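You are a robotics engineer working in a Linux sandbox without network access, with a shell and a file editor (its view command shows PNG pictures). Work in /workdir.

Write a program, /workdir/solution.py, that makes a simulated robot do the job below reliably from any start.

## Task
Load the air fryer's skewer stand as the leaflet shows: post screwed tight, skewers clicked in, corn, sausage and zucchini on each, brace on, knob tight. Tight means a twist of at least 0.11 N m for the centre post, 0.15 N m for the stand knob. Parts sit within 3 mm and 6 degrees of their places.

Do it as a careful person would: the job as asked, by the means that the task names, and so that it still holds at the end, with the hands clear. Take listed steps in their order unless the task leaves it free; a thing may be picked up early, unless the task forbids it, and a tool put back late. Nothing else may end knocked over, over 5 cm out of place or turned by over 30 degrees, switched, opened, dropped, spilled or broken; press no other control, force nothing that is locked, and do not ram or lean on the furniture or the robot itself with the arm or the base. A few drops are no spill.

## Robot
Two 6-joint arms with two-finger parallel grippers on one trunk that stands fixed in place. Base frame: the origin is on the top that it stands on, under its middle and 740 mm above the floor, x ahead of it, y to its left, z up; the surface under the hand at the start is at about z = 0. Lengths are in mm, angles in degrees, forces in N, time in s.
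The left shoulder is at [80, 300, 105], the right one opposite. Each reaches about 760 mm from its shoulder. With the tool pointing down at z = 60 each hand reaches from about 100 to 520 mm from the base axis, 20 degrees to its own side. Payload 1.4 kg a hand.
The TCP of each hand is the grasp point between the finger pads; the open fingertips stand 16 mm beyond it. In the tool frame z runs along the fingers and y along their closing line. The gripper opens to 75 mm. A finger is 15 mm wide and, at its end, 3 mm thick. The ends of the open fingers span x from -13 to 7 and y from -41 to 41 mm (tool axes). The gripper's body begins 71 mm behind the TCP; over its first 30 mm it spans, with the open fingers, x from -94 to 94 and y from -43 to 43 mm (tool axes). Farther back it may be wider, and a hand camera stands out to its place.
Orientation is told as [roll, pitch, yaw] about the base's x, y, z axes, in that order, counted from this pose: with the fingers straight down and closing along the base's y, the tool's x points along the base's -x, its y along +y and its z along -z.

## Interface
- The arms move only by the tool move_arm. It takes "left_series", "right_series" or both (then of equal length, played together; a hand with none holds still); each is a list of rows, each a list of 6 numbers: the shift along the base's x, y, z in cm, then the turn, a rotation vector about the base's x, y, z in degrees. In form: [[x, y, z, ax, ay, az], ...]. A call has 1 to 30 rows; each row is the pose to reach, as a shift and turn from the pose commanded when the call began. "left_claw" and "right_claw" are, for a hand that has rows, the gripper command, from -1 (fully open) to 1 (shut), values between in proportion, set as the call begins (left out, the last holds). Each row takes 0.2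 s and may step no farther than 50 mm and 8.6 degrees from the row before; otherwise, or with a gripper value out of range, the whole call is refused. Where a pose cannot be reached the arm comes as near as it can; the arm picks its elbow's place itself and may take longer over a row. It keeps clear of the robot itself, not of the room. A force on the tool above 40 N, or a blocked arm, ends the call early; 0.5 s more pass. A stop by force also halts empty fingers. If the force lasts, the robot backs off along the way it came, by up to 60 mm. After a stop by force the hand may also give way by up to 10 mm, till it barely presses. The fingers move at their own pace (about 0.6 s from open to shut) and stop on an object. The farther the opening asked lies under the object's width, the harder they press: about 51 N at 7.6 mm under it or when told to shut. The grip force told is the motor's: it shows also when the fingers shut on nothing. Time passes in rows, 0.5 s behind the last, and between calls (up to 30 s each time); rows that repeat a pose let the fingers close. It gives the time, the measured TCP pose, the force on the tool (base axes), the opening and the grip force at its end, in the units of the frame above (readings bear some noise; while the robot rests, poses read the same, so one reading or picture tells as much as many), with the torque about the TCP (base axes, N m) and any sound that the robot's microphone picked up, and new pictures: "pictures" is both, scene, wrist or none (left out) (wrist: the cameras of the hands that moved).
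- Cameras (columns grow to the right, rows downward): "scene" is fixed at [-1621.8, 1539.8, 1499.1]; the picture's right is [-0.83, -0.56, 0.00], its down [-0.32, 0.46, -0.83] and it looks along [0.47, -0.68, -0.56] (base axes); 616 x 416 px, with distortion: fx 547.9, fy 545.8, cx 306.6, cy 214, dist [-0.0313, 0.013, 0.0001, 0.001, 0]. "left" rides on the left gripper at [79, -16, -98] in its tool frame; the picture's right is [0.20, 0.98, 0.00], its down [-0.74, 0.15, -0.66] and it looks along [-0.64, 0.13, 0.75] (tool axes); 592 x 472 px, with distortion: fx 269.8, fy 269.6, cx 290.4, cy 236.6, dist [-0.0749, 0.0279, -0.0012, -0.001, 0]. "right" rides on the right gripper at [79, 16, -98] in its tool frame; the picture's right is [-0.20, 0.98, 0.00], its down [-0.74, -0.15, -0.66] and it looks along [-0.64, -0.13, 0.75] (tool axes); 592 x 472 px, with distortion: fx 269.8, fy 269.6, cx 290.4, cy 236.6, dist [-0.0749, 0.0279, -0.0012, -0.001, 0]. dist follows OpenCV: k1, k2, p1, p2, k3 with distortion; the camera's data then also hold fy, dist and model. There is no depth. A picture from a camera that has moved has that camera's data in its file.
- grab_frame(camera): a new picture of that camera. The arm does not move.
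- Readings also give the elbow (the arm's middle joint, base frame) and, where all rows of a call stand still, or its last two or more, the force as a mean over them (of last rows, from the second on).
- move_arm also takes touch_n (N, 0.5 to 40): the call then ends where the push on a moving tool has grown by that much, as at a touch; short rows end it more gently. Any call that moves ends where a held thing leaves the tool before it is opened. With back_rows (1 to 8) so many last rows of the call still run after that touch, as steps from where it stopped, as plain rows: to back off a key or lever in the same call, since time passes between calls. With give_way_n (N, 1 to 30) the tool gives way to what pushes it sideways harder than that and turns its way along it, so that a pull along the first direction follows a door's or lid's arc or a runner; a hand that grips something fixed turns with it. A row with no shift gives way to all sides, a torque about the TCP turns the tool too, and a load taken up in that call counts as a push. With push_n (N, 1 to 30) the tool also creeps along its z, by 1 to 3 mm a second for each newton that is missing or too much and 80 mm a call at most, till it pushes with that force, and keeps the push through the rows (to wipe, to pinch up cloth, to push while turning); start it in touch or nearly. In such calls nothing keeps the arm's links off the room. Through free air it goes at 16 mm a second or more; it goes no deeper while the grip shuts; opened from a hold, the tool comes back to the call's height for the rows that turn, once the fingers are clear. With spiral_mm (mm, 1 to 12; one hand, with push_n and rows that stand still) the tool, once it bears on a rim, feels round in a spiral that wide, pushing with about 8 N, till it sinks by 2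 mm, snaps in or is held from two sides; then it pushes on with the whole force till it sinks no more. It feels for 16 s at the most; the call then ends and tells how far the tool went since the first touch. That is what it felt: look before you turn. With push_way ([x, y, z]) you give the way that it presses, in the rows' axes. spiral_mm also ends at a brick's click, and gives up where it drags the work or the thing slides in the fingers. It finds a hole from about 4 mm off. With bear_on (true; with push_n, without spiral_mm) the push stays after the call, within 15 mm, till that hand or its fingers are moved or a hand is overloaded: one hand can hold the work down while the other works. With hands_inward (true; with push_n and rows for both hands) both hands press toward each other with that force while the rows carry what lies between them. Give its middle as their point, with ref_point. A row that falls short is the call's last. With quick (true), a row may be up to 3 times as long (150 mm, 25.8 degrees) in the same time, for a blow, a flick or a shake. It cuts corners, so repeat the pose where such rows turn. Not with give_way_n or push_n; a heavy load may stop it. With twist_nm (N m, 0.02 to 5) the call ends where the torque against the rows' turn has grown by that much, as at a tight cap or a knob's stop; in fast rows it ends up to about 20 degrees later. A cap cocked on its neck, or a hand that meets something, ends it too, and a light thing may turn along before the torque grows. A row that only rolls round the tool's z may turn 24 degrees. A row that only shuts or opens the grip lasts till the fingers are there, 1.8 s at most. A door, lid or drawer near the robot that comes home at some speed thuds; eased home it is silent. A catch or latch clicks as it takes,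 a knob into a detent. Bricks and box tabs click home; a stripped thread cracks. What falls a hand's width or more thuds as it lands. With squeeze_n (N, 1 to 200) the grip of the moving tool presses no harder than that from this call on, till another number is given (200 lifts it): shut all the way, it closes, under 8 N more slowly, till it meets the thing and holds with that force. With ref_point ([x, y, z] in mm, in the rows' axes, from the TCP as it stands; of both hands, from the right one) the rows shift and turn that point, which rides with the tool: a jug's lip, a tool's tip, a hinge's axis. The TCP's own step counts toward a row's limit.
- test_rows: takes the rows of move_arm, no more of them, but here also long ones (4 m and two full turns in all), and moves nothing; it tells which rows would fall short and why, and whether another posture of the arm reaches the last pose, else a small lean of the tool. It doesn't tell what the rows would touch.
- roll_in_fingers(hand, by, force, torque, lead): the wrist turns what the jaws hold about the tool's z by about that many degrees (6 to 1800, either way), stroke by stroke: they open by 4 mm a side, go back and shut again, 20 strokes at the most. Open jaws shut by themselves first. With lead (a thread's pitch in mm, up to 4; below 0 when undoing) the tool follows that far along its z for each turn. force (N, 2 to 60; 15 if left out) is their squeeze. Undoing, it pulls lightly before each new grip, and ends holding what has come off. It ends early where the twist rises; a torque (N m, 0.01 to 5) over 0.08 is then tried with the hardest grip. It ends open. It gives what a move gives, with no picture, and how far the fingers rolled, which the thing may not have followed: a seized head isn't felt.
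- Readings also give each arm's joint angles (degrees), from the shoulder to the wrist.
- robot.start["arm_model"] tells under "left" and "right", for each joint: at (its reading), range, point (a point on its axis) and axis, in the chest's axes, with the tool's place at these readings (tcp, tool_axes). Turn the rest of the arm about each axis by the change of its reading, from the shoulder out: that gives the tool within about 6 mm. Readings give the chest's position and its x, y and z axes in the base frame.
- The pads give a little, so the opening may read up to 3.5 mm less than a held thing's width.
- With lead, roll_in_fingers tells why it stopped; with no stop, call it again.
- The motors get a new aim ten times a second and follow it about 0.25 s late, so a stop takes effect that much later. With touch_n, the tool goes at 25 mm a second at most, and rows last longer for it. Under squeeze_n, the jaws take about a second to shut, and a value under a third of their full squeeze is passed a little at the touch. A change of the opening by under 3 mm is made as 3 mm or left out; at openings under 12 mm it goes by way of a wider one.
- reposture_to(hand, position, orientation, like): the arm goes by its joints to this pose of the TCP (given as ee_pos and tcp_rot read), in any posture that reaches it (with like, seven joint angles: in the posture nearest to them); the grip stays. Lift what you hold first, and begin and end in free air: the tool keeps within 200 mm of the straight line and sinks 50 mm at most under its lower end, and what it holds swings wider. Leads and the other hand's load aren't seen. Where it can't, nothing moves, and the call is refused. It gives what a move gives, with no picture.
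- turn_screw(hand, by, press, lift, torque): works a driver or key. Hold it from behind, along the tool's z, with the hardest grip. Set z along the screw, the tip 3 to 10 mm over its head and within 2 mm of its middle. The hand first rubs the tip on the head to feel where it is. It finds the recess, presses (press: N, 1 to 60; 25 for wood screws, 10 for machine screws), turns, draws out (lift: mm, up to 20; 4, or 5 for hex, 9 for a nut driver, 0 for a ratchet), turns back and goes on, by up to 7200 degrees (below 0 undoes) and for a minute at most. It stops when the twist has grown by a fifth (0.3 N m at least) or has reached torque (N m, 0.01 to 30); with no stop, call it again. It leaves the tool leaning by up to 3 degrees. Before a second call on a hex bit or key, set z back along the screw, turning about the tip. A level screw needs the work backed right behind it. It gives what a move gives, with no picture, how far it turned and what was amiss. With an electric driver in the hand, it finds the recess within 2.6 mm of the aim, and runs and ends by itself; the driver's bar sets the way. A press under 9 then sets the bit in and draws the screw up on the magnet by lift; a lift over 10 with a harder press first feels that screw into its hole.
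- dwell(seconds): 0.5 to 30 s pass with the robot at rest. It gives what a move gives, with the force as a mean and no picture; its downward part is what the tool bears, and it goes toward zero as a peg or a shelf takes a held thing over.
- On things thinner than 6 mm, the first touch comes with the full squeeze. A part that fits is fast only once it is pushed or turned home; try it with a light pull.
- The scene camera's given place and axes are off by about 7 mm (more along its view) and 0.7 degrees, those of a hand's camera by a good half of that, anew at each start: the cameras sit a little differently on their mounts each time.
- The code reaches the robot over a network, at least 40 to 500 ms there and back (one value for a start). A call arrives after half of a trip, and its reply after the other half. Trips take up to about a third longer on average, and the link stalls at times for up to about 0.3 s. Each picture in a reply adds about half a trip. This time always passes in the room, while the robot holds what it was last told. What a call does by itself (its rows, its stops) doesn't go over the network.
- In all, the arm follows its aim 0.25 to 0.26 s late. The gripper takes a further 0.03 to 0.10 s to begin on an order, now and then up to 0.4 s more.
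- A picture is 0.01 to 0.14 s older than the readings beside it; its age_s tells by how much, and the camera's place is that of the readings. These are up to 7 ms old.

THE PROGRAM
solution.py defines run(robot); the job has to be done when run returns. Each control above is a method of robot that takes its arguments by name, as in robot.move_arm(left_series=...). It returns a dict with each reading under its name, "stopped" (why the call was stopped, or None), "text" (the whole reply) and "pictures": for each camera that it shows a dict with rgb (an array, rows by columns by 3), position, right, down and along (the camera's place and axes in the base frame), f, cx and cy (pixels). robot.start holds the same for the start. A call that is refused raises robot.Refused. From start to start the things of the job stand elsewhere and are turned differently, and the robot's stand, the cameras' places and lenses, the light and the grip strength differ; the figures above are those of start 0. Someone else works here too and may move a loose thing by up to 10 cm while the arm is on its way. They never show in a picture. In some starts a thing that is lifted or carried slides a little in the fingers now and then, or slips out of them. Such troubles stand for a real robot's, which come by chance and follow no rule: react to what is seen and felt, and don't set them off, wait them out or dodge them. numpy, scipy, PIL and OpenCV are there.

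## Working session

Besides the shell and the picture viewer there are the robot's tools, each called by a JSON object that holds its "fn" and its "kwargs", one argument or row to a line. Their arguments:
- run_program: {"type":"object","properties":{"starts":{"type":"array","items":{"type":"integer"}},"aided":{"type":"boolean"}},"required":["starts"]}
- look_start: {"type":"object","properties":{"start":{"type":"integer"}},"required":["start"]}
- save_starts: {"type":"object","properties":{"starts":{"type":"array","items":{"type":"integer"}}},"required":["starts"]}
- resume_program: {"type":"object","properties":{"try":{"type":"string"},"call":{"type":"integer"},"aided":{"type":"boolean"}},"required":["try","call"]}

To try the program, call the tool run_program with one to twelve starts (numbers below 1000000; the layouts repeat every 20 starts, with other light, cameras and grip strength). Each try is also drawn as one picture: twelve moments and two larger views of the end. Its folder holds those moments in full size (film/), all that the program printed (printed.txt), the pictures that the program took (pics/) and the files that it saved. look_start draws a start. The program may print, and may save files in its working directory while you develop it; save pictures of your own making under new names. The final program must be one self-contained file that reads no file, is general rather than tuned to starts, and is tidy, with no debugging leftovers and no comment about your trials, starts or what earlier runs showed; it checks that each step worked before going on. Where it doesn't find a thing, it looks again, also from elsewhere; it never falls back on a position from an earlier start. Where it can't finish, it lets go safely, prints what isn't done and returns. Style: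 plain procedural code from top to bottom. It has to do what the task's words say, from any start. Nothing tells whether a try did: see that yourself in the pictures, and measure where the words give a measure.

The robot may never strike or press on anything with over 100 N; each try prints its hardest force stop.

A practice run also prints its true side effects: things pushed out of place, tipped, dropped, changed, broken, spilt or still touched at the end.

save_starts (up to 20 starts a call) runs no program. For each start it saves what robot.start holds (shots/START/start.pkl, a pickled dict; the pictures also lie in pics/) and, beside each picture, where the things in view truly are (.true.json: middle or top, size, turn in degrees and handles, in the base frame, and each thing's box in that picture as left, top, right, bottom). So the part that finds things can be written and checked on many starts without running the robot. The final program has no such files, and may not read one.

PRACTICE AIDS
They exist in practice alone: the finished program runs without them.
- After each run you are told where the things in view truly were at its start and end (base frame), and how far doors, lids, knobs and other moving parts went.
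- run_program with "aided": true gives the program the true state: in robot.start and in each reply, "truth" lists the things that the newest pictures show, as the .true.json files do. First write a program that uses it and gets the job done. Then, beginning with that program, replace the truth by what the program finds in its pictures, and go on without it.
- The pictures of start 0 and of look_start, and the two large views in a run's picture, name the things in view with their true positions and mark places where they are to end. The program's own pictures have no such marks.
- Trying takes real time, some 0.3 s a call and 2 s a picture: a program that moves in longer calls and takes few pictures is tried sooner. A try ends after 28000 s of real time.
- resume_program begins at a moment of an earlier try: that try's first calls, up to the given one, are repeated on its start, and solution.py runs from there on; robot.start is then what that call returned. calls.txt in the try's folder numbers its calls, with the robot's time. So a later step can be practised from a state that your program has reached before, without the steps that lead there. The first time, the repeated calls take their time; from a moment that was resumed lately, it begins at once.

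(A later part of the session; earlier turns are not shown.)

```bash
cd /workdir; ls runs | tail -5; ls runs/010_start28; cat runs/010_start28/log.txt | cut -c1-260 | tail -120
```

```text
006_start22
007_start28
008_start28
009_start28
010_start28
calls.txt
ck_hover0.pkl
ck_picked0.pkl
ck_skewer0.pkl
film
film.png
log.txt
pics
printed.txt
s0201_pre.jpg
s0207_at.jpg
s0211_held.jpg
s0216_hover.jpg
s0219_hover.jpg
s0232_in.jpg
solution.py
views.pkl
[438 c197] released dq [ 0.02 -0.03  0.05 -0.04  0.    0.12] F [0.3, 0.3, -0.7] T [-0.01, 0.02, 0.0] w 35.6 g 0.0
[441 c198] pick skewer 12.528415141129788 290 15
[447 c201] seen 0.4786063338579559 0.7549019607843137 [ 0.92  2.23 -2.36 -0.24  0.28  0.  ]
[462 c206] at grip [-1.16  0.81  1.22 -0.08 -0.15  0.29] dq [-0.1  -0.18 -0.    0.37  0.05  0.15] F [3.2, -0.9, 0.2] T [-0.03, 0.05, -0.04] w 23.6 g 0.1
[465 c209] shut [-0.51  0.51  1.15 -0.03 -0.06  0.09] dq [-0.05 -0.17 -0.04  0.27  0.02  0.03] F [1.3, -0.5, 0.4] T [0.0, 0.0, 0.02] w 2.9 g 54.9
[469 c210] lifted [ -6.67  -1.36 -25.13   0.72   0.3    0.18] dq [-0.03 -0.58 -0.66  0.48  0.19  0.31] F [-1.2, 0.1, -3.1] T [0.05, -0.02, -0.03] w 2.9 g 56.4
[469 c211] grip 0.6666666666666666 [ 1.38 -1.38  1.51 -2.87 -1.44 -0.39]
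[469 c211] CHECKPOINT picked0 call 211
[469 c211] place (np.float64(14.226185681071398), 340)
[486 c216] hover 0.45652173913043476 0.7702702702702703 grip [ 1.41 -2.88 -3.57  2.63  0.82  0.47] dish [ 2.17 -1.06  1.3  -0.24  0.31  0.2 ] part [-0.54 -2.79 20.43  2.82  0.64  0.37]
[493 c219] hover 0.5319148936170213 0.7449664429530202 grip [ 1.34 -2.13 -2.37  1.47  0.37  1.54] dish [-0.46 -0.24 -0.34  0.01  0.04  0.02] part [ 2.11 -1.56 14.25  1.54  0.3   1.56]
[504 c222] settled part [-0.57  0.79 17.74  0.1   0.12  0.25] dq [ 0.01  0.02  0.09 -0.15 -0.02 -0.06] F [-1.9, 4.0, -2.3] T [-0.06, -0.01, -0.02] w 2.8 g 54.7
[504 c222] CHECKPOINT hover0 call 222
[507 c223] down 8 part [ 1.57 -2.61  7.55 -0.34 -0.37 -0.17] dq [-0.12 -0.08 -0.05  0.63  0.05  0.04] F [0.3, 0.6, -0.8] T [-0.03, 0.0, -0.02] w 2.8 g 55.3
[510 c224] down 2 part [ 2.06 -0.8   2.33  0.21 -0.14  0.23] dq [-0.06 -0.48  0.79 -0.29 -0.32 -0.23] F [0.3, -0.4, -0.9] T [0.02, 0.01, 0.02] w 2.8 g 54.4
[513 c225] down -4 part [ 2.12 -0.95  0.89 -0.16 -0.82  0.27] dq [-0.14  0.53  0.25  0.01 -0.46 -0.32] F [0.1, -0.3, 0.4] T [-0.03, -0.01, 0.02] w 2.9 g 54.0
[515 c226] push 5 part [ 1.12 -0.28  0.12 -0.16 -0.29  0.03] dq [0.03 1.58 0.76 1.23 0.25 0.  ] F [0.6, -1.3, 2.4] T [-0.03, 0.01, 0.01] w 2.9 g 55.2 [-0.06  1.    1.06  0.41  0.07  0.01]
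[517 c227] push 10 part [-0.82 -0.04 -0.94  0.08 -0.09 -0.2 ] dq [-0.14  2.98  1.6   1.92  0.5   0.06] F [-1.9, 2.9, 8.5] T [-0.07, -0.01, 0.0] w 2.9 g 55.3 [-0.05  3.2   1.39 -0.62  0.11 -0.09]
[520 c228] push 20 part [-1.96  1.99 -2.94  0.44  0.37 -0.18] dq [-0.02  5.57  3.58  3.24  1.13  0.14] F [-0.1, 0.1, 18.3] T [-0.11, -0.08, -0.01] w 2.9 g 54.3 [-0.02  7.15  4.97  0.4   0.13  0.  ]
[522 c229] push 30 part [-5.55  4.61 -8.64  1.11  1.37 -0.26] dq [0.01 7.82 5.27 4.58 1.84 0.21] F [0.0, -2.2, 26.0] T [-0.13, -0.04, -0.02] w 2.9 g 55.2 [-0.48 10.11  7.43  0.87  0.43 -0.02]
[524 c230] push 40 part [ -6.76   5.78 -11.47   1.89   1.58  -0.32] dq [-0.24 10.19  7.39  5.94  1.94  0.1 ] F [-1.2, -1.1, 33.5] T [-0.26, -0.2, 0.0] w 2.9 g 54.6 [-0.64 13.06  9.04  0.68  0.44 -0.06]
[526 c231]   !! move_arm stopped in row 4 (left hand): the force on the tool passed its limit at 41 N (the readings are from after the stop); the commanded pose is now the measured one {'stops so far': '1, the hardest at 41 N', 'stopped in row 4 (left hand)': 
[526 c231] push 50 part [ 0.7  -2.56 -1.22 -0.03 -0.34 -0.24] dq [0. 0. 0. 0. 0. 0.] F [-0.3, -0.7, 2.3] T [-0.07, 0.0, 0.06] w 2.9 g 54.7 [-0.19  0.97  0.8   0.21  0.14 -0.07]
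[526 c232] in 0.40476190476190477 0.7721088435374149 [ 0.09 -0.37 -4.2  -6.02 -1.99  0.09] [ 1.18 -3.09 -4.87 -6.19 -2.42 -0.14]
[528 c233]   !! move_arm None {'stops so far': '1, the hardest at 41 N'} []
[528 c233] released dq [-0.02  0.12 -0.67  0.1  -0.25  0.04] F [0.2, -0.1, 0.7] T [-0.06, -0.01, 0.01] w 19.9 g 0.0
[530 c234]   !! move_arm None {'stops so far': '1, the hardest at 41 N'} []
[530 c234] CHECKPOINT skewer0 call 234
```

```bash
cd /workdir; wc -l src/*.py dev/*.py; cat src/10_base.py src/15_shapes.py
```

```text
   190 src/10_base.py
   149 src/15_shapes.py
   165 src/20_move.py
   229 src/30_see.py
   165 src/40_calibrate.py
    61 src/60_handle.py
    17 src/90_run.py
    46 dev/base1.py
    31 dev/e1.py
    76 dev/e2.py
    24 dev/e3.py
    24 dev/ex1.py
    36 dev/ex2.py
    33 dev/ex3.py
    48 dev/fing.py
    78 dev/hook.py
    35 dev/kin.py
    25 dev/lib.py
    15 dev/mont.py
    12 dev/plot.py
    25 dev/t1.py
    22 dev/t2.py
    19 dev/t3.py
    77 dev/t4.py
    42 dev/t5.py
    27 dev/t6.py
    18 dev/t7.py
    23 dev/t8.py
    19 dev/t9.py
    20 dev/u1.py
    10 dev/u2.py
    56 dev/u3.py
    24 dev/u4.py
    10 dev/u5.py
     9 dev/u6.py
    23 dev/u7.py
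    26 dev/vis0.py
    69 dev/x.py
  1978 total
"""Loads the air fryer's skewer stand: post, skewers, corn, sausage, zucchini, brace, knob.

Lengths are in mm, angles in degrees, forces in N. A pose is a 4 x 4 matrix. A thing's own frame
has its origin in the middle of its underside and z along its axis.
"""
from functools import lru_cache
from itertools import count as counter
from types import SimpleNamespace as Record

import cv2
import numpy as np
from numpy.linalg import inv as inverse
from scipy.optimize import least_squares
from scipy.spatial import ConvexHull
from scipy.spatial.transform import Rotation

UP = np.array([0.0, 0.0, 1.0])
TOOL_DOWN = np.diag([-1.0, 1.0, -1.0])
JOINTS = [0, 1, 3, 4, 5, 6]
JOINT_FRICTION = np.array([0.27, 0.62, 0.52, 0.40, 0.38, 0.42])
JOINT_STIFFNESS = np.array([80.0, 80.0, 80.0, 10.0, 10.0, 10.0])
WIGGLE = JOINT_FRICTION * [1, 1, -1, 1, 1, 1]
FULL_OPENING = 75.0
NUMBERS = counter()

job = Record()


# ---------------------------------------------------------------- poses

def turn(vector):
    return cv2.Rodrigues(np.radians(np.array(vector, float)))[0]


def turn_of(axes):
    return Rotation.from_matrix(axes).as_rotvec(degrees=True)


def frame(place=(0, 0, 0), axes=np.eye(3)):
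    pose = np.eye(4)
    pose[:3, :3], pose[:3, 3] = axes, place
    return pose


def carry(pose, points):
    return np.asarray(points, float) @ pose[:3, :3].T + pose[:3, 3]


def shifted(pose, shift):
    return frame(pose[:3, 3] + shift, pose[:3, :3])


def stepped(pose, step):
    """The pose shifted and turned by six numbers given in its own axes."""
    return pose @ frame(step[:3], turn(step[3:]))


def step_between(start, end):
    change = inverse(start) @ end
    return np.r_[change[:3, 3], turn_of(change[:3, :3])]


def unit(vector):
    return vector / np.maximum(np.linalg.norm(vector, axis=-1, keepdims=True), 1e-9)


def cross(a, b):
    return np.array([a[1] * b[2] - a[2] * b[1], a[2] * b[0] - a[0] * b[2], a[0] * b[1] - a[1] * b[0]])


def angle_about(axis, start, end):
    return np.degrees(np.arctan2(axis @ cross(start, end), start @ end - (axis @ start) * (axis @ end)))


def lean(pose):
    return np.degrees(np.arccos(np.clip(pose[2, 2], -1, 1)))


def heading_of(pose):
    return np.degrees(np.arctan2(pose[1, 0] - pose[0, 1], pose[0, 0] + pose[1, 1]))


def ring(count):
    angles = np.arange(count) * 2 * np.pi / count
    return np.c_[np.cos(angles), np.sin(angles), np.zeros(count)]


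def tool_axes(heading, tilt):
    """Fingers pointing down, tilted forward by tilt towards the heading."""
    return turn([0, 0, heading]) @ turn([0, -tilt, 0]) @ TOOL_DOWN


# ---------------------------------------------------------------- arm kinematics

def make_arm(side):
    start = job.robot.start
    model = start["arm_model"][side]
    chest = np.array(start["chest position"])
    arm = Record(side=side, sign=1 if side == "left" else -1, held=None, grip=None, offset=np.zeros(6))
    arm.at = np.array(model["at"])[JOINTS]
    arm.limits = np.array(model["range"])[JOINTS]
    arm.axes = unit(np.array(model["axis"])[JOINTS])
    arm.points = np.array(model["point"])[JOINTS] + chest
    arm.home = frame(model["tcp"] + chest, Rotation.from_matrix(np.transpose(model["tool_axes"])).as_matrix())
    arm.wrist = arm.points[5] + arm.axes[5] * (arm.axes[5] @ (arm.points[4] - arm.points[5]))
    arm.command = read_pose(arm)
    picture = start["pictures"][side]
    camera_axes = Rotation.from_matrix(np.transpose([picture[k] for k in ("right", "down", "along")]))
    arm.mount = inverse(read_pose(arm)) @ frame(picture["position"], camera_axes.as_matrix())
    return arm


def links(arm, angles):
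    """How each link has moved from the model's posture."""
    moved, chain = np.eye(4), []
    for axis, point, change in zip(arm.axes, arm.points, angles - arm.at):
        rotation = turn(axis * change)
        moved = moved @ frame(point - rotation @ point, rotation)
        chain.append(moved)
    return chain


def forward(arm, angles):
    return links(arm, angles)[-1] @ arm.home


def joint_angles(arm, pose):
    """The elbow-up joint angles for a tool pose, or None beyond the arm's length."""
    axes, points = arm.axes, arm.points
    moved = pose @ inverse(arm.home)
    wrist = carry(moved, arm.wrist)
    swing = angle_about(axes[0], arm.wrist - points[0], wrist - points[0])
    back = turn(-swing * axes[0])
    wrist, rotation = back @ (wrist - points[0]) + points[0], back @ moved[:3, :3]
    pitch = angle_about(axes[1], cross(axes[1], axes[5]), cross(axes[1], rotation @ axes[5]))
    rotation = turn(-pitch * axes[1]) @ rotation
    bend = angle_about(axes[4], axes[5], rotation @ axes[5])
    roll = angle_about(axes[5], axes[4], turn(-bend * axes[4]) @ rotation @ axes[4])
    reach = wrist + turn(pitch * axes[1]) @ (points[3] - arm.wrist) - points[1]
    upper, fore = points[2] - points[1], points[3] - points[2]
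    cosine = (reach @ reach - upper @ upper - fore @ fore) / (2 * np.sqrt((upper @ upper) * (fore @ fore)))
    if abs(cosine) > 0.99:
        return None
    elbow = np.degrees(np.arccos(cosine)) - angle_about(axes[1], upper, fore)
    shoulder = angle_about(axes[1], upper + turn(elbow * axes[1]) @ fore, reach)
    return arm.at + [swing, shoulder, elbow, (pitch - shoulder - elbow + 180) % 360 - 180, bend, roll]


def joint_room(arm, angles):
    return min((angles - arm.limits[:, 0]).min(), (arm.limits[:, 1] - angles).min())


def solve(arm, pose, room=3.0):
    """The joint readings that truly bring the tool to a pose, or None if out of reach."""
    angles = joint_angles(arm, pose)
    if angles is None or joint_room(arm, angles - arm.offset) < room:
        return None
    return angles - arm.offset


def read_pose(arm):
    rotation = Rotation.from_euler("xyz", job.reply[arm.side + "_tcp_rot"], degrees=True)
    return frame(job.reply[arm.side + "_ee_pos"], rotation.as_matrix() @ TOOL_DOWN)


def read_angles(arm):
    return joint_angles(arm, read_pose(arm))


def tool_pose(arm):
    """Where the tool truly is, going by the readings and the calibrated joint offsets."""
    return forward(arm, read_angles(arm) + arm.offset)


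def bearing(arm, place):
    return np.degrees(np.arctan2(*(place - arm.points[0])[1::-1]))


def opening(arm):
    return job.reply[arm.side + "_gripper_width"]


def deflection(arm, angles, force, point):
    """How far the soft joints must be commanded ahead for the tool to exert a force at a point."""
    chain = links(arm, angles + arm.offset)
    torques = [(link[:3, :3] @ axis) @ cross(point - carry(link, origin), force) / 1000
               for link, axis, origin in zip(chain, arm.axes, arm.points)]
    return np.degrees(torques / JOINT_STIFFNESS)




# ---------------------------------------------------------------- shapes of the things

ANY, BRIGHT, BLUE = 0, 1, 2
TINTS = np.array([[0.0, 0.0, 0.0], [0.6, 0.6, 0.52], [-0.68, -0.04, 0.73]])
SOCKET_TOP = 18.0
SPOKES = 52.0 * ring(3)
PEG = 10.0
FOOD_HEIGHT = 18.0
FOODS = ("corn", "sausage", "zucchini")


def circle(x, y, radius, z, tint=ANY):
    """An edge as rows of point, tangent and tint: the colour that grows to its right (or fades, if negative)."""
    outward = ring(int(10 + 1.3 * radius))
    return np.c_[outward * radius + [x, y, z], np.cross(UP, outward), np.full(len(outward), tint)]


def line(start, end, tint=ANY, spacing=3.0):
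    start, end = np.array(start, float), np.array(end, float)
    count = max(2, int(np.linalg.norm(end - start) / spacing))
    points = np.linspace(start, end, count + 2)[1:-1]
    return np.c_[points, np.tile(unit(end - start), (count, 1)), np.full(count, tint)]


def skin(x, y, radius, low, high):
    """Points on the wall and the ends of an upright cylinder."""
    wall = ring(int(4 + radius)) * radius
    layers = [wall + [x, y, z] for z in np.linspace(low, high, 2 + int((high - low) / 6))]
    return np.vstack(layers + [wall[::2] * 0.5 + [x, y, z] for z in (low, high)])


def make_shape(drums, edges=(), solids=(), cloud=None, slabs=()):
    """Drums (x, y, radius, low, high, tint) show their rims and sides; solids only stand in the way."""
    rims = [circle(x, y, radius, z, tint if z == low else ANY) for x, y, radius, low, high, tint in drums
            for z in (low, high) if radius > 2.5]
    solids = [drum[:5] for drum in drums] + list(solids)
    cloud = np.vstack([skin(*solid) for solid in solids]) if cloud is None else cloud
    return Record(drums=drums, edges=np.vstack(rims + list(edges)), solids=solids, cloud=cloud, slabs=slabs,
                  height=cloud[:, 2].max(), radius=np.hypot(cloud[:, 0], cloud[:, 1]).max())


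def dish_shape():
    sockets = np.vstack([SPOKES, [0, 0, 0]])
    edges = [circle(0, 0, 90, 15.5, -BLUE)] + [circle(x, y, 11.1, SOCKET_TOP, -BRIGHT) for x, y, _ in sockets]
    return make_shape([], edges, [(0, 0, 90, 0, 15.5)] + [(x, y, 11, 0, SOCKET_TOP) for x, y, _ in sockets])


def brace_shape():
    drums = [(0, 0, 13, 0, 12, ANY)] + [(x, y, 9, 0, 5, ANY) for x, y, _ in SPOKES]
    edges = [circle(0, 0, 3.5, 12)] + [circle(x, y, 3, 5) for x, y, _ in SPOKES]
    for outward in ring(3):
        for side in (-1, 1):
            edges.append(line(*[outward * r + side * 5.5 * cross(UP, outward) + 3 * UP for r in (13, 44)]))
    return make_shape(drums, edges, [(x, y, 5, 0, 3) for r in (18, 28, 38) for x, y, _ in ring(3) * r])


def food_shape(radius):
    return make_shape([(0, 0, radius, 0, FOOD_HEIGHT, ANY)], [circle(0, 0, 3.5, FOOD_HEIGHT)])


def leaflet_shape():
    corners = np.array([[0, 210, 0], [0, -210, 0], [96, -210, 265], [96, 210, 265]], float)
    edges = [line(a, b, -BRIGHT, 10) for a, b in zip(corners, np.roll(corners, -1, 0))]
    rows = np.linspace(corners[:2], corners[:1:-1], 20)
    return make_shape([], edges, cloud=np.vstack([np.linspace(a, b, 29) for a, b in rows]))


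def board_shape(*slabs):
    """Level boards, each as its middle and half its size; the lower one is brighter than the table."""
    edges, cloud = [], []
    for k, (middle, half) in enumerate(slabs):
        corners = middle + np.array([[1, -1, 1], [1, 1, 1], [-1, 1, 1], [-1, -1, 1]]) * half
        for a, b in zip(corners, np.roll(corners, -1, 0)):
            inset = unit(b - a) * (1 if k else 14)
            edges.append(line(a + inset, b - inset, ANY if k else -BRIGHT, 6))
            cloud.append(line(a, b, spacing=5)[:, :3])
    return make_shape([], edges, cloud=np.vstack(cloud), slabs=slabs)


def finger_shape():
    """The outline of the open fingers as the hand's own camera sees it."""
    corners = np.array([[7.09, 21.96, -51.22], [7.34, 6.44, -14.61], [7, 1.89, 12.5], [7, -0.89, 11.64],
                        [-4.31, -0.8, 12.12], [-23.74, -0.33, -10], [-60.25, 2.4, -50]]) + [0, FULL_OPENING / 2, 0]
    sides = [corners, corners[::-1] * [1, -1, 1]]
    return make_shape([], [line(a, b, BRIGHT, 2.5) for side in sides for a, b in zip(side, side[1:])], cloud=corners)


SHAPES = {
    "dish": dish_shape(),
    "post": make_shape([(0, 0, 3, 0, 10, ANY), (0, 0, 8, 10, 13, ANY), (0, 0, 5, 13, 62, ANY),
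                        (0, 0, 11, 62, 82, ANY), (0, 0, 3, 82, 106, ANY)]),
    "skewer": make_shape([(0, 0, 9, 10, 22, BRIGHT), (0, 0, 1.8, 22, 90, ANY)],
                         solids=[(0, 0, 3, 0, 10), (0, 0, 1, 90, 96)]),
    "corn": food_shape(22),
    "sausage": food_shape(17),
    "zucchini": food_shape(20),
    "brace": brace_shape(),
    "knob": make_shape([(0, 0, 15, 0, 18, BRIGHT)]),
    "leaflet": leaflet_shape(),
    "vegetable board": board_shape(([0, 0, 5], [110, 115, 5])),
    "skewer board": board_shape(([0, 0, 5], [95, 100, 5]), ([50, 0, 16.5], [15, 85, 6.5])),
    "unseen": make_shape([], [circle(0, 0, 1, 0)], cloud=np.zeros((1, 3)),
                         slabs=[([0, 0, 0], [900, 900, 135]), ([1350, 0, 0], [900, 900, 900])]),
    "fingers": finger_shape(),
}


def make_thing(kind, pose):
    return Record(number=next(NUMBERS), kind=kind, pose=pose, mounted=False)


def cloud_of(things):
    return np.vstack([carry(thing.pose, SHAPES[thing.kind].cloud) for thing in things] + [np.zeros((0, 3))])


FINGER_FRONT = np.array([[6.0, 3.0, 15.5], [6.0, 8.5, -10.0], [6.0, 25.0, -50.0], [6.0, 25.0, -69.0]])
FINGER_BACK = np.array([[-7.0, 0.0, 16.0], [-24.5, 0.0, -10.0], [-50.0, 0.0, -50.0], [-94.0, 0.0, -69.0]])


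def box(xs, ys, zs):
    return np.array([[x, y, z] for x in xs for y in ys for z in zs], float)


def convex(corners):
    hull = ConvexHull(corners)
    corners = hull.points[hull.vertices]
    middle = (corners.min(0) + corners.max(0)) / 2
    return Record(corners=corners, faces=np.unique(hull.equations.round(4), axis=0), middle=middle,
                  radius=np.linalg.norm(corners - middle, axis=1).max())


@lru_cache(maxsize=None)
def gripper_solids(width):
    """The fingers and the gripper's front as convex solids in the tool frame."""
    pieces = [[[x, side * (width / 2 + y), front[2]]
               for front, back in zip(FINGER_FRONT[k:k + 2], FINGER_BACK[k:k + 2])
               for x in (front[0], back[0]) for y in (0, front[1])] for side in (-1, 1) for k in range(3)]
    return [convex(corners) for corners in pieces + [box((-94, 7), (-50, 50), (-63, -102))]]


def hand_solids(arm, width, kind=None, grip=None):
    """The whole hand, with a thing of some kind held at the pose grip in the tool frame."""
    solids = gripper_solids(round(width)) + [convex(box((-84, -10), (-34, 34), (-102, -215))),
                                             convex(carry(arm.mount, box((-24, 24), (-24, 24), (-28, 2))))]
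    for x, y, radius, low, high in SHAPES[kind].solids if kind else ():
        solids.append(convex(carry(grip, np.vstack([ring(8) * radius + [x, y, z] for z in (low, high)]))))
    return solids
```

```bash
cd /workdir; cat src/20_move.py src/30_see.py
```

```text
# ---------------------------------------------------------------- moving

def call(control, **arguments):
    job.reply = getattr(job.robot, control)(**arguments)
    return job.reply


def play(arm, postures, **options):
    """Commands a series of joint postures. False if the robot stopped on the way."""
    for first in range(0, len(postures), 30):
        poses = [forward(arm, angles) for angles in postures[first:first + 30]]
        rows = [np.r_[(pose[:3, 3] - arm.command[:3, 3]) / 10,
                      turn_of(pose[:3, :3] @ arm.command[:3, :3].T)].tolist() for pose in poses]
        stopped = call("move_arm", **{arm.side + "_series": rows}, **options)["stopped"]
        arm.command = read_pose(arm) if stopped else poses[-1]
        if stopped:
            return False
    return True


def commanded(arm):
    return joint_angles(arm, arm.command)


def sweep(arm, start, end, pace=40.0):
    """Postures from one to another, no more than pace apart at the tool."""
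    count = 1
    while True:
        postures = [start + (end - start) * k / count for k in range(count + 1)]
        poses = [forward(arm, angles) for angles in postures]
        steps = np.array([step_between(a, b) for a, b in zip(poses, poses[1:])])
        excess = max(np.linalg.norm(steps[:, :3], axis=1).max() / pace,
                     np.linalg.norm(steps[:, 3:], axis=1).max() / 7.5)
        if excess <= 1:
            return postures[1:]
        count = max(count + 1, int(count * excess))


def wiggled(postures, first=2.0, last=2.0):
    """Adds a small to-and-fro to each joint, which keeps its friction from sticking."""
    sizes = np.linspace(first, last, len(postures))
    return [angles + WIGGLE * size * (-1) ** k for k, (angles, size) in enumerate(zip(postures, sizes))]


def fading(angles, count=12):
    return wiggled([angles] * count, 2.5, 0.9) + [angles]


def trust_reading(arm, share=0.7):
    """After settling in free air, the reading tells where the command truly lies."""
    arm.command = stepped(arm.command, share * step_between(arm.command, read_pose(arm)))


def set_opening(arm, width, squeeze=200):
    options = {arm.side + "_series": [[0.0] * 6] * 3, arm.side + "_claw": 1 - 2 * width / FULL_OPENING}
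    call("move_arm", squeeze_n=squeeze, **options)




def straight(arm, start, end, pace):
    """Postures that take the tool along a straight line between two poses, or None."""
    step = step_between(start, end)
    count = int(max(np.linalg.norm(step[:3]) / pace, np.linalg.norm(step[3:]) / min(pace, 5))) + 1
    postures = [solve(arm, stepped(start, step * k / count), 0.5) for k in range(1, count + 1)]
    return None if any(angles is None for angles in postures) else postures


def settle(arm, pose, within=0.6):
    """Brings the tool precisely to a nearby pose in free air."""
    goal = solve(arm, pose, 0.5)
    for _ in range(3):
        play(arm, sweep(arm, commanded(arm), goal, 10) + fading(goal))
        trust_reading(arm)
        if np.linalg.norm(tool_pose(arm)[:3, 3] - pose[:3, 3]) < within:
            break


# ---------------------------------------------------------------- keeping clear of things

def surroundings(arm, without=()):
    """Everything that the hand must not touch: points on the things, and the boards as slabs."""
    other = job.arms[arm is job.left]
    other_hand = np.vstack([solid.corners for solid in hand_solids(other, opening(other))])
    things = [thing for thing in job.things if thing not in without and thing is not arm.held]
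    slabs = [(inverse(thing.pose @ frame(middle)), half) for thing in things for middle, half in SHAPES[thing.kind].slabs]
    return Record(points=np.vstack([cloud_of(things), job.fixed, carry(tool_pose(other), other_hand)]), slabs=slabs)


def clearance(tool, solids, room, slack=0.0):
    """How near the hand comes to anything; the table and the boards count as slack lower. 60 is far."""
    corners = carry(tool, np.vstack([solid.corners for solid in solids]))
    gap = min([60.0, corners[:, 2].min() + slack]
              + [(np.abs(carry(back, corners + slack * UP)) - half).max(1).min() for back, half in room.slabs])
    local = carry(inverse(tool), room.points)
    local = local[(local ** 2).sum(1) < 300 ** 2]
    for solid in solids:
        near = local[((local - solid.middle) ** 2).sum(1) < (solid.radius + gap) ** 2]
        if len(near):
            gap = min(gap, (near @ solid.faces[:, :3].T + solid.faces[:, 3]).max(1).min())
    return gap


def raised(arm, angles, height):
    """A posture with the tool that much higher, tilted forward if it has to be."""
    pose = shifted(forward(arm, angles + arm.offset), height * UP)
    level = turn([0, 0, -angles[0]])[:, 1]
    for tilt in range(0, 45, 5):
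        higher = solve(arm, frame(pose[:3, 3], turn(-tilt * level) @ pose[:3, :3]))
        if higher is not None:
            return higher
    return angles


def route(arm, start, goal, margin):
    """Postures that lead from one to the other with room to spare, or None."""
    solids = hand_solids(arm, opening(arm), arm.held and arm.held.kind, arm.grip)
    around = surroundings(arm)

    def room(angles):
        return clearance(forward(arm, angles + arm.offset), solids, around)

    def leg(first, last, least):
        fine, postures, share = [first] + sweep(arm, first, last, 8), [], 0
        for angles in fine[1:]:
            gap = room(angles)
            if gap < least:
                return None
            share += 8 / np.clip(gap, 8, 32)
            if share >= 1:
                postures.append(angles)
                share = 0
        return postures + [last] * 2

    if room(goal) < margin:
        return None
    tight = min(margin, room(start) - 1.5)
    detours = [[]] + [[raised(arm, start, up), raised(arm, goal, down)]
                      for up, down in ((30, 30), (30, 70), (70, 30), (70, 70), (120, 70), (70, 120), (130, 130))]
    detours += [[raised(arm, start, 30), raised(arm, (start + goal) / 2 + job.random.normal(0, 1, 6) * [15, 20, 20, 0, 0, 0], 60),
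                 raised(arm, goal, 30)] for _ in range(25)]
    for stops in detours:
        stops, postures = [start] + stops + [goal], [start]
        for k, (first, last) in enumerate(zip(stops, stops[1:])):
            part = leg(first, last, margin if k else tight) if joint_room(arm, last) > 0 else None
            if part is None:
                break
            for angles in part:
                postures += sweep(arm, postures[-1], angles)
        else:
            return postures[1:]
    return None


def travel(arm, goal, margin=12):
    """Moves the arm to a posture around whatever is in the way. False if it did not get there."""
    postures = route(arm, commanded(arm), goal, margin)
    return postures is not None and play(arm, postures)


def park(arm):
    """Draws the hand back to its own side, high over the table."""
    goal = np.array([-35.0 * arm.sign, -25, 95, 80, 90, 0])
    if not any(travel(arm, goal, margin) for margin in (20, 8, 2)):
        raise RuntimeError(f"the {arm.side} hand cannot draw back")


# ---------------------------------------------------------------- pictures

def take_view(arm):
    picture = job.robot.grab_frame(camera=arm.side)["pictures"][arm.side]
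    return make_view(arm, picture, read_angles(arm), opening(arm))


def make_view(arm, picture, angles, width):
    view = Record(arm=arm, lens=picture, angles=angles, width=width, maps={})
    view.colour = cv2.GaussianBlur(picture["rgb"].astype(np.float32), (0, 0), 0.8)
    view.noise = float(np.median(np.linalg.norm(np.diff(view.colour, axis=1), axis=2)))
    place_view(view)
    return view


def place_view(view):
    view.tool = forward(view.arm, view.angles + view.arm.offset)
    view.pose = view.tool @ view.arm.mount
    view.hand = gripper_solids(view.width)


def project(view, points):
    return through_lens(view.lens, (points - view.pose[:3, 3]) @ view.pose[:3, :3])


def through_lens(lens, local):
    depth = np.maximum(local[..., 2], 1.0)
    x, y = local[..., 0] / depth, local[..., 1] / depth
    k1, k2, p1, p2 = lens["dist"][:4]
    square = np.minimum(x * x + y * y, 4.0)
    radial = 1 + k1 * square + k2 * square ** 2
    return np.stack([lens["f"] * (x * radial + 2 * p1 * x * y + p2 * (square + 2 * x * x)) + lens["cx"],
                     lens["fy"] * (y * radial + 2 * p2 * x * y + p1 * (square + 2 * y * y)) + lens["cy"]], -1)


def sample(image, pixels):
    pixels = np.asarray(pixels, np.float32)
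    return cv2.remap(image, pixels[..., 0], pixels[..., 1], cv2.INTER_LINEAR, borderMode=cv2.BORDER_REPLICATE)


def in_picture(view, pixels, border=3):
    height, width = view.colour.shape[:2]
    return ((pixels > border) & (pixels < [width - 1 - border, height - 1 - border])).all(-1)


def hand_mask(view):
    if "hand" not in view.maps:
        mask = np.zeros(view.colour.shape[:2], np.uint8)
        for solid in view.hand:
            pixels = project(view, carry(view.tool, solid.corners))
            cv2.fillConvexPoly(mask, cv2.convexHull(np.round(pixels).astype(np.int32)), 1)
        view.maps["hand"] = cv2.dilate(mask, np.ones((9, 9), np.uint8)).astype(np.float32)
    return view.maps["hand"]


def behind_hand(view, points, margin=1.2):
    """Which points the fingers or the gripper's body hide from the camera."""
    eye = view.arm.mount[:3, 3]
    rays = carry(inverse(view.tool), points) - eye
    hidden = np.zeros(len(points), bool)
    for solid in view.hand:
        height = solid.faces[:, :3] @ eye + solid.faces[:, 3] - margin
        slope = rays @ solid.faces[:, :3].T
        meet = -height / np.where(np.abs(slope) < 1e-9, 1e-9, slope)
        enter = np.where(slope < 0, meet, 0).max(1)
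        hidden |= enter < np.where(slope >= 0, meet, 1).min(1).clip(max=1)
    return hidden


def behind_thing(view, points, thing, margin):
    """Which points one of the thing's cylinders hides from the camera."""
    back = inverse(thing.pose)
    eye = carry(back, view.pose[:3, 3])
    rays = carry(back, points) - eye
    rise = np.where(np.abs(rays[:, 2]) < 1e-6, 1e-6, rays[:, 2])
    hidden = np.zeros(len(points), bool)
    for x, y, radius, low, high in SHAPES[thing.kind].solids:
        ends = np.sort([(low - margin - eye[2]) / rise, (high + margin - eye[2]) / rise], axis=0).clip(0, 1)
        start = eye[:2] - (x, y)
        nearest = np.clip(-(rays[:, :2] @ start) / ((rays[:, :2] ** 2).sum(1) + 1e-9), *ends)
        distance = np.linalg.norm(start + rays[:, :2] * nearest[:, None], axis=1)
        hidden |= (ends[1] > ends[0]) & (distance < radius + margin)
    return hidden


def top_view(view, image, centre, half, height, scale=1.0):
    """The picture redrawn as seen from straight above a level plane; x runs along the columns."""
    steps = np.arange(-half, half + 1e-6, scale)
    x, y = np.meshgrid(centre[0] + steps, centre[1] + steps)
    points = np.stack([x, y, np.full_like(x, height)], -1)
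    pixels = project(view, points)
    return sample(image, pixels), in_picture(view, pixels) & (sample(hand_mask(view), pixels) < 0.5), points


# ---------------------------------------------------------------- fitting outlines to pictures

def outline(view, things, others=()):
    """The edges of some things that the camera can see, as rows of point, tangent and tint."""
    parts = []
    for thing in things:
        shape = SHAPES[thing.kind]
        eye = carry(inverse(thing.pose), view.pose[:3, 3])
        edges = [shape.edges]
        for x, y, radius, low, high, tint in shape.drums:
            distance = np.hypot(eye[0] - x, eye[1] - y)
            for side in (-1, 1) if distance > 1.5 * radius and high - low > 6 else ():
                angle = np.arctan2(eye[1] - y, eye[0] - x) + side * np.arccos(radius / distance)
                ends = [[x + radius * np.cos(angle), y + radius * np.sin(angle), z] for z in (low, high)]
                edges.append(line(*ends[::side], tint, 2.5))
        edges = np.vstack(edges)
        parts.append(np.c_[carry(thing.pose, edges[:, :3]), edges[:, 3:6] @ thing.pose[:3, :3].T, edges[:, 6]])
    edges = np.vstack(parts)
    ahead = (edges[:, :3] - view.pose[:3, 3]) @ view.pose[:3, 2] > 30
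    edges = edges[ahead & in_picture(view, project(view, edges[:, :3]))]
    for thing in [*things, *others]:
        edges = edges[~behind_thing(view, edges[:, :3], thing, -0.25)]
    return edges[~behind_hand(view, edges[:, :3])]


def edge_normals(view, edges):
    pixels = project(view, edges[:, :3])
    along = unit(project(view, edges[:, :3] + 0.05 * edges[:, 3:6]) - pixels)
    return pixels, np.c_[-along[:, 1], along[:, 0]]


def slope_maps(view, blur):
    """For each tint, the way the picture changes at each pixel, as a complex number of size under 1."""
    if blur not in view.maps:
        slope = sum(part * cv2.Sobel(view.colour, cv2.CV_32F, *order, scale=1 / 8)
                    for part, order in ((1, (1, 0)), (1j, (0, 1))))
        power = (np.abs(slope) ** 2).sum(2)
        slope /= np.sqrt(power + 6 * view.noise ** 2)[..., None]
        maps = np.array([(slope ** 2).sum(2)] + [slope @ tint for tint in TINTS[1:]], np.complex64)
        view.maps[blur] = np.array([cv2.GaussianBlur(m[..., None].view(np.float32), (0, 0), blur).view(np.complex64)[..., 0]
                                    for m in maps])
    return view.maps[blur]


def match(views, things, shifts, blur=1.0, others=()):
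    """How well the things' outline follows the pictures' edges at each of many shifts."""
    total, count = np.zeros(len(shifts)), 0
    for view in views:
        edges = outline(view, things, others)
        if not len(edges):
            continue
        tints = edges[:, 6].astype(int)
        normals = edge_normals(view, edges)[1] @ [1, -1j]
        normals = np.where(tints == ANY, normals ** 2, normals * np.sign(tints))
        maps = slope_maps(view, blur)
        pixels = np.round(project(view, (edges[:, :3] + shifts[:, None]).astype(np.float32))).astype(int)
        columns, rows = pixels[..., 0].clip(0, maps.shape[2] - 1), pixels[..., 1].clip(0, maps.shape[1] - 1)
        total += (maps[np.abs(tints), rows, columns] * normals).real.sum(1)
        count += len(edges)
    return total / (count + 25)


def grid(*reaches, step):
    """All shifts within a reach along each axis."""
    axes = [np.arange(-int(reach / step), int(reach / step) + 1) * step for reach in reaches]
    return np.stack(np.meshgrid(*axes), -1).reshape(-1, 3)


def move_things(things, motion):
    for thing in things:
        thing.pose = motion @ thing.pose


def search(views, things, shifts, turns=((0, 0, 0),), blur=1.0, others=(), pivot=None):
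    """Moves the things by the shift and the turn that match the pictures best; gives that match."""
    pivot, best = things[0].pose if pivot is None else pivot, (-np.inf, None)
    for vector in turns:
        motion = stepped(pivot, [0, 0, 0, *vector]) @ inverse(pivot)
        scores = match(views, [make_thing(thing.kind, motion @ thing.pose) for thing in things], shifts, blur, others)
        if scores.max() > best[0]:
            best = scores.max(), shifted(motion, shifts[scores.argmax()])
    move_things(things, best[1])
    return best[0]


def find_edges(view, pixels, normals, tints, reach):
    """The clearest colour step on each normal within reach: its offset and its strength."""
    offsets = np.arange(-reach - 1.5, reach + 1.6, 0.5)
    across = pixels[:, None] + offsets[None, :, None] * normals[:, None]
    colours = sum(sample(view.colour, across + k * normals[:, None, ::-1] * [1, -1]) for k in (-1.2, 0, 1.2)) / 3
    change = (colours[:, 3:-1] - colours[:, 1:-3] + 0.5 * (colours[:, 4:] - colours[:, :-4])) / 2
    contrasts = TINTS[np.abs(tints)] * np.sign(tints)[:, None]
    strength = np.where((tints == ANY)[:, None], np.linalg.norm(change, axis=2),
                        np.einsum("ntc,nc->nt", change, contrasts))
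    offsets = offsets[3:-3]
    before, middle, after = strength[:, :-2], strength[:, 1:-1], strength[:, 2:]
    peaks = np.where((middle >= before) & (middle >= after), middle, 0)
    best = np.argmax(np.sqrt(peaks.clip(0)) * (1 - 0.5 * (offsets / (reach + 0.5)) ** 2), axis=1)
    rows = np.arange(len(best))
    a, b, c = before[rows, best], middle[rows, best], after[rows, best]
    return offsets[best] + 0.25 * np.clip((a - c) / np.minimum(a - 2 * b + c, -1e-6), -2, 2), peaks[rows, best]


def fit(views, things, spread, pivot=None, reaches=(4, 3, 2, 2), others=()):
    """Moves the things as one body onto the pictures' edges; gives the share of the outline found.

    The spread tells how far they may lie off along and about the pivot's axes.
    """
    pivot = things[0].pose if pivot is None else pivot
    step, share = np.zeros(6), 0.0
    for reach in reaches:
        here = stepped(pivot, step)
        nudges = [stepped(pivot, step + 0.01 * change) @ inverse(here) for change in np.eye(6)]
        rows = [np.zeros((0, 8))]
        for view in views:
            edges = outline(view, things, others)
            if len(edges):
                pixels, normals = edge_normals(view, edges)
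                offsets, strength = find_edges(view, pixels, normals, edges[:, 6].astype(int), reach)
                slopes = [((project(view, carry(nudge, edges[:, :3])) - pixels) * normals).sum(1) / 0.01
                          for nudge in nudges]
                rows.append(np.c_[np.transpose(slopes), offsets, (strength / view.noise - 1).clip(0, 3) / 3])
        rows = np.vstack(rows)
        slopes, offsets, trust = rows[:, :6], rows[:, 6], rows[:, 7]
        change, prior = np.zeros(6), 1 / np.square(spread)
        for scale in (reach, reach / 2, reach / 4, reach / 4):
            weights = trust / (1 + ((offsets - slopes @ change) / scale) ** 2) / max(1, reach / 2) ** 2
            change = np.linalg.solve(slopes.T @ (slopes * weights[:, None]) + np.diag(prior),
                                     slopes.T @ (weights * offsets) - prior * step)
        step = step + change
        move_things(things, stepped(pivot, step) @ inverse(here))
        share = ((np.abs(offsets - slopes @ change) < 1) & (trust > 0.3)).sum() / (len(rows) + 10)
    return share
```

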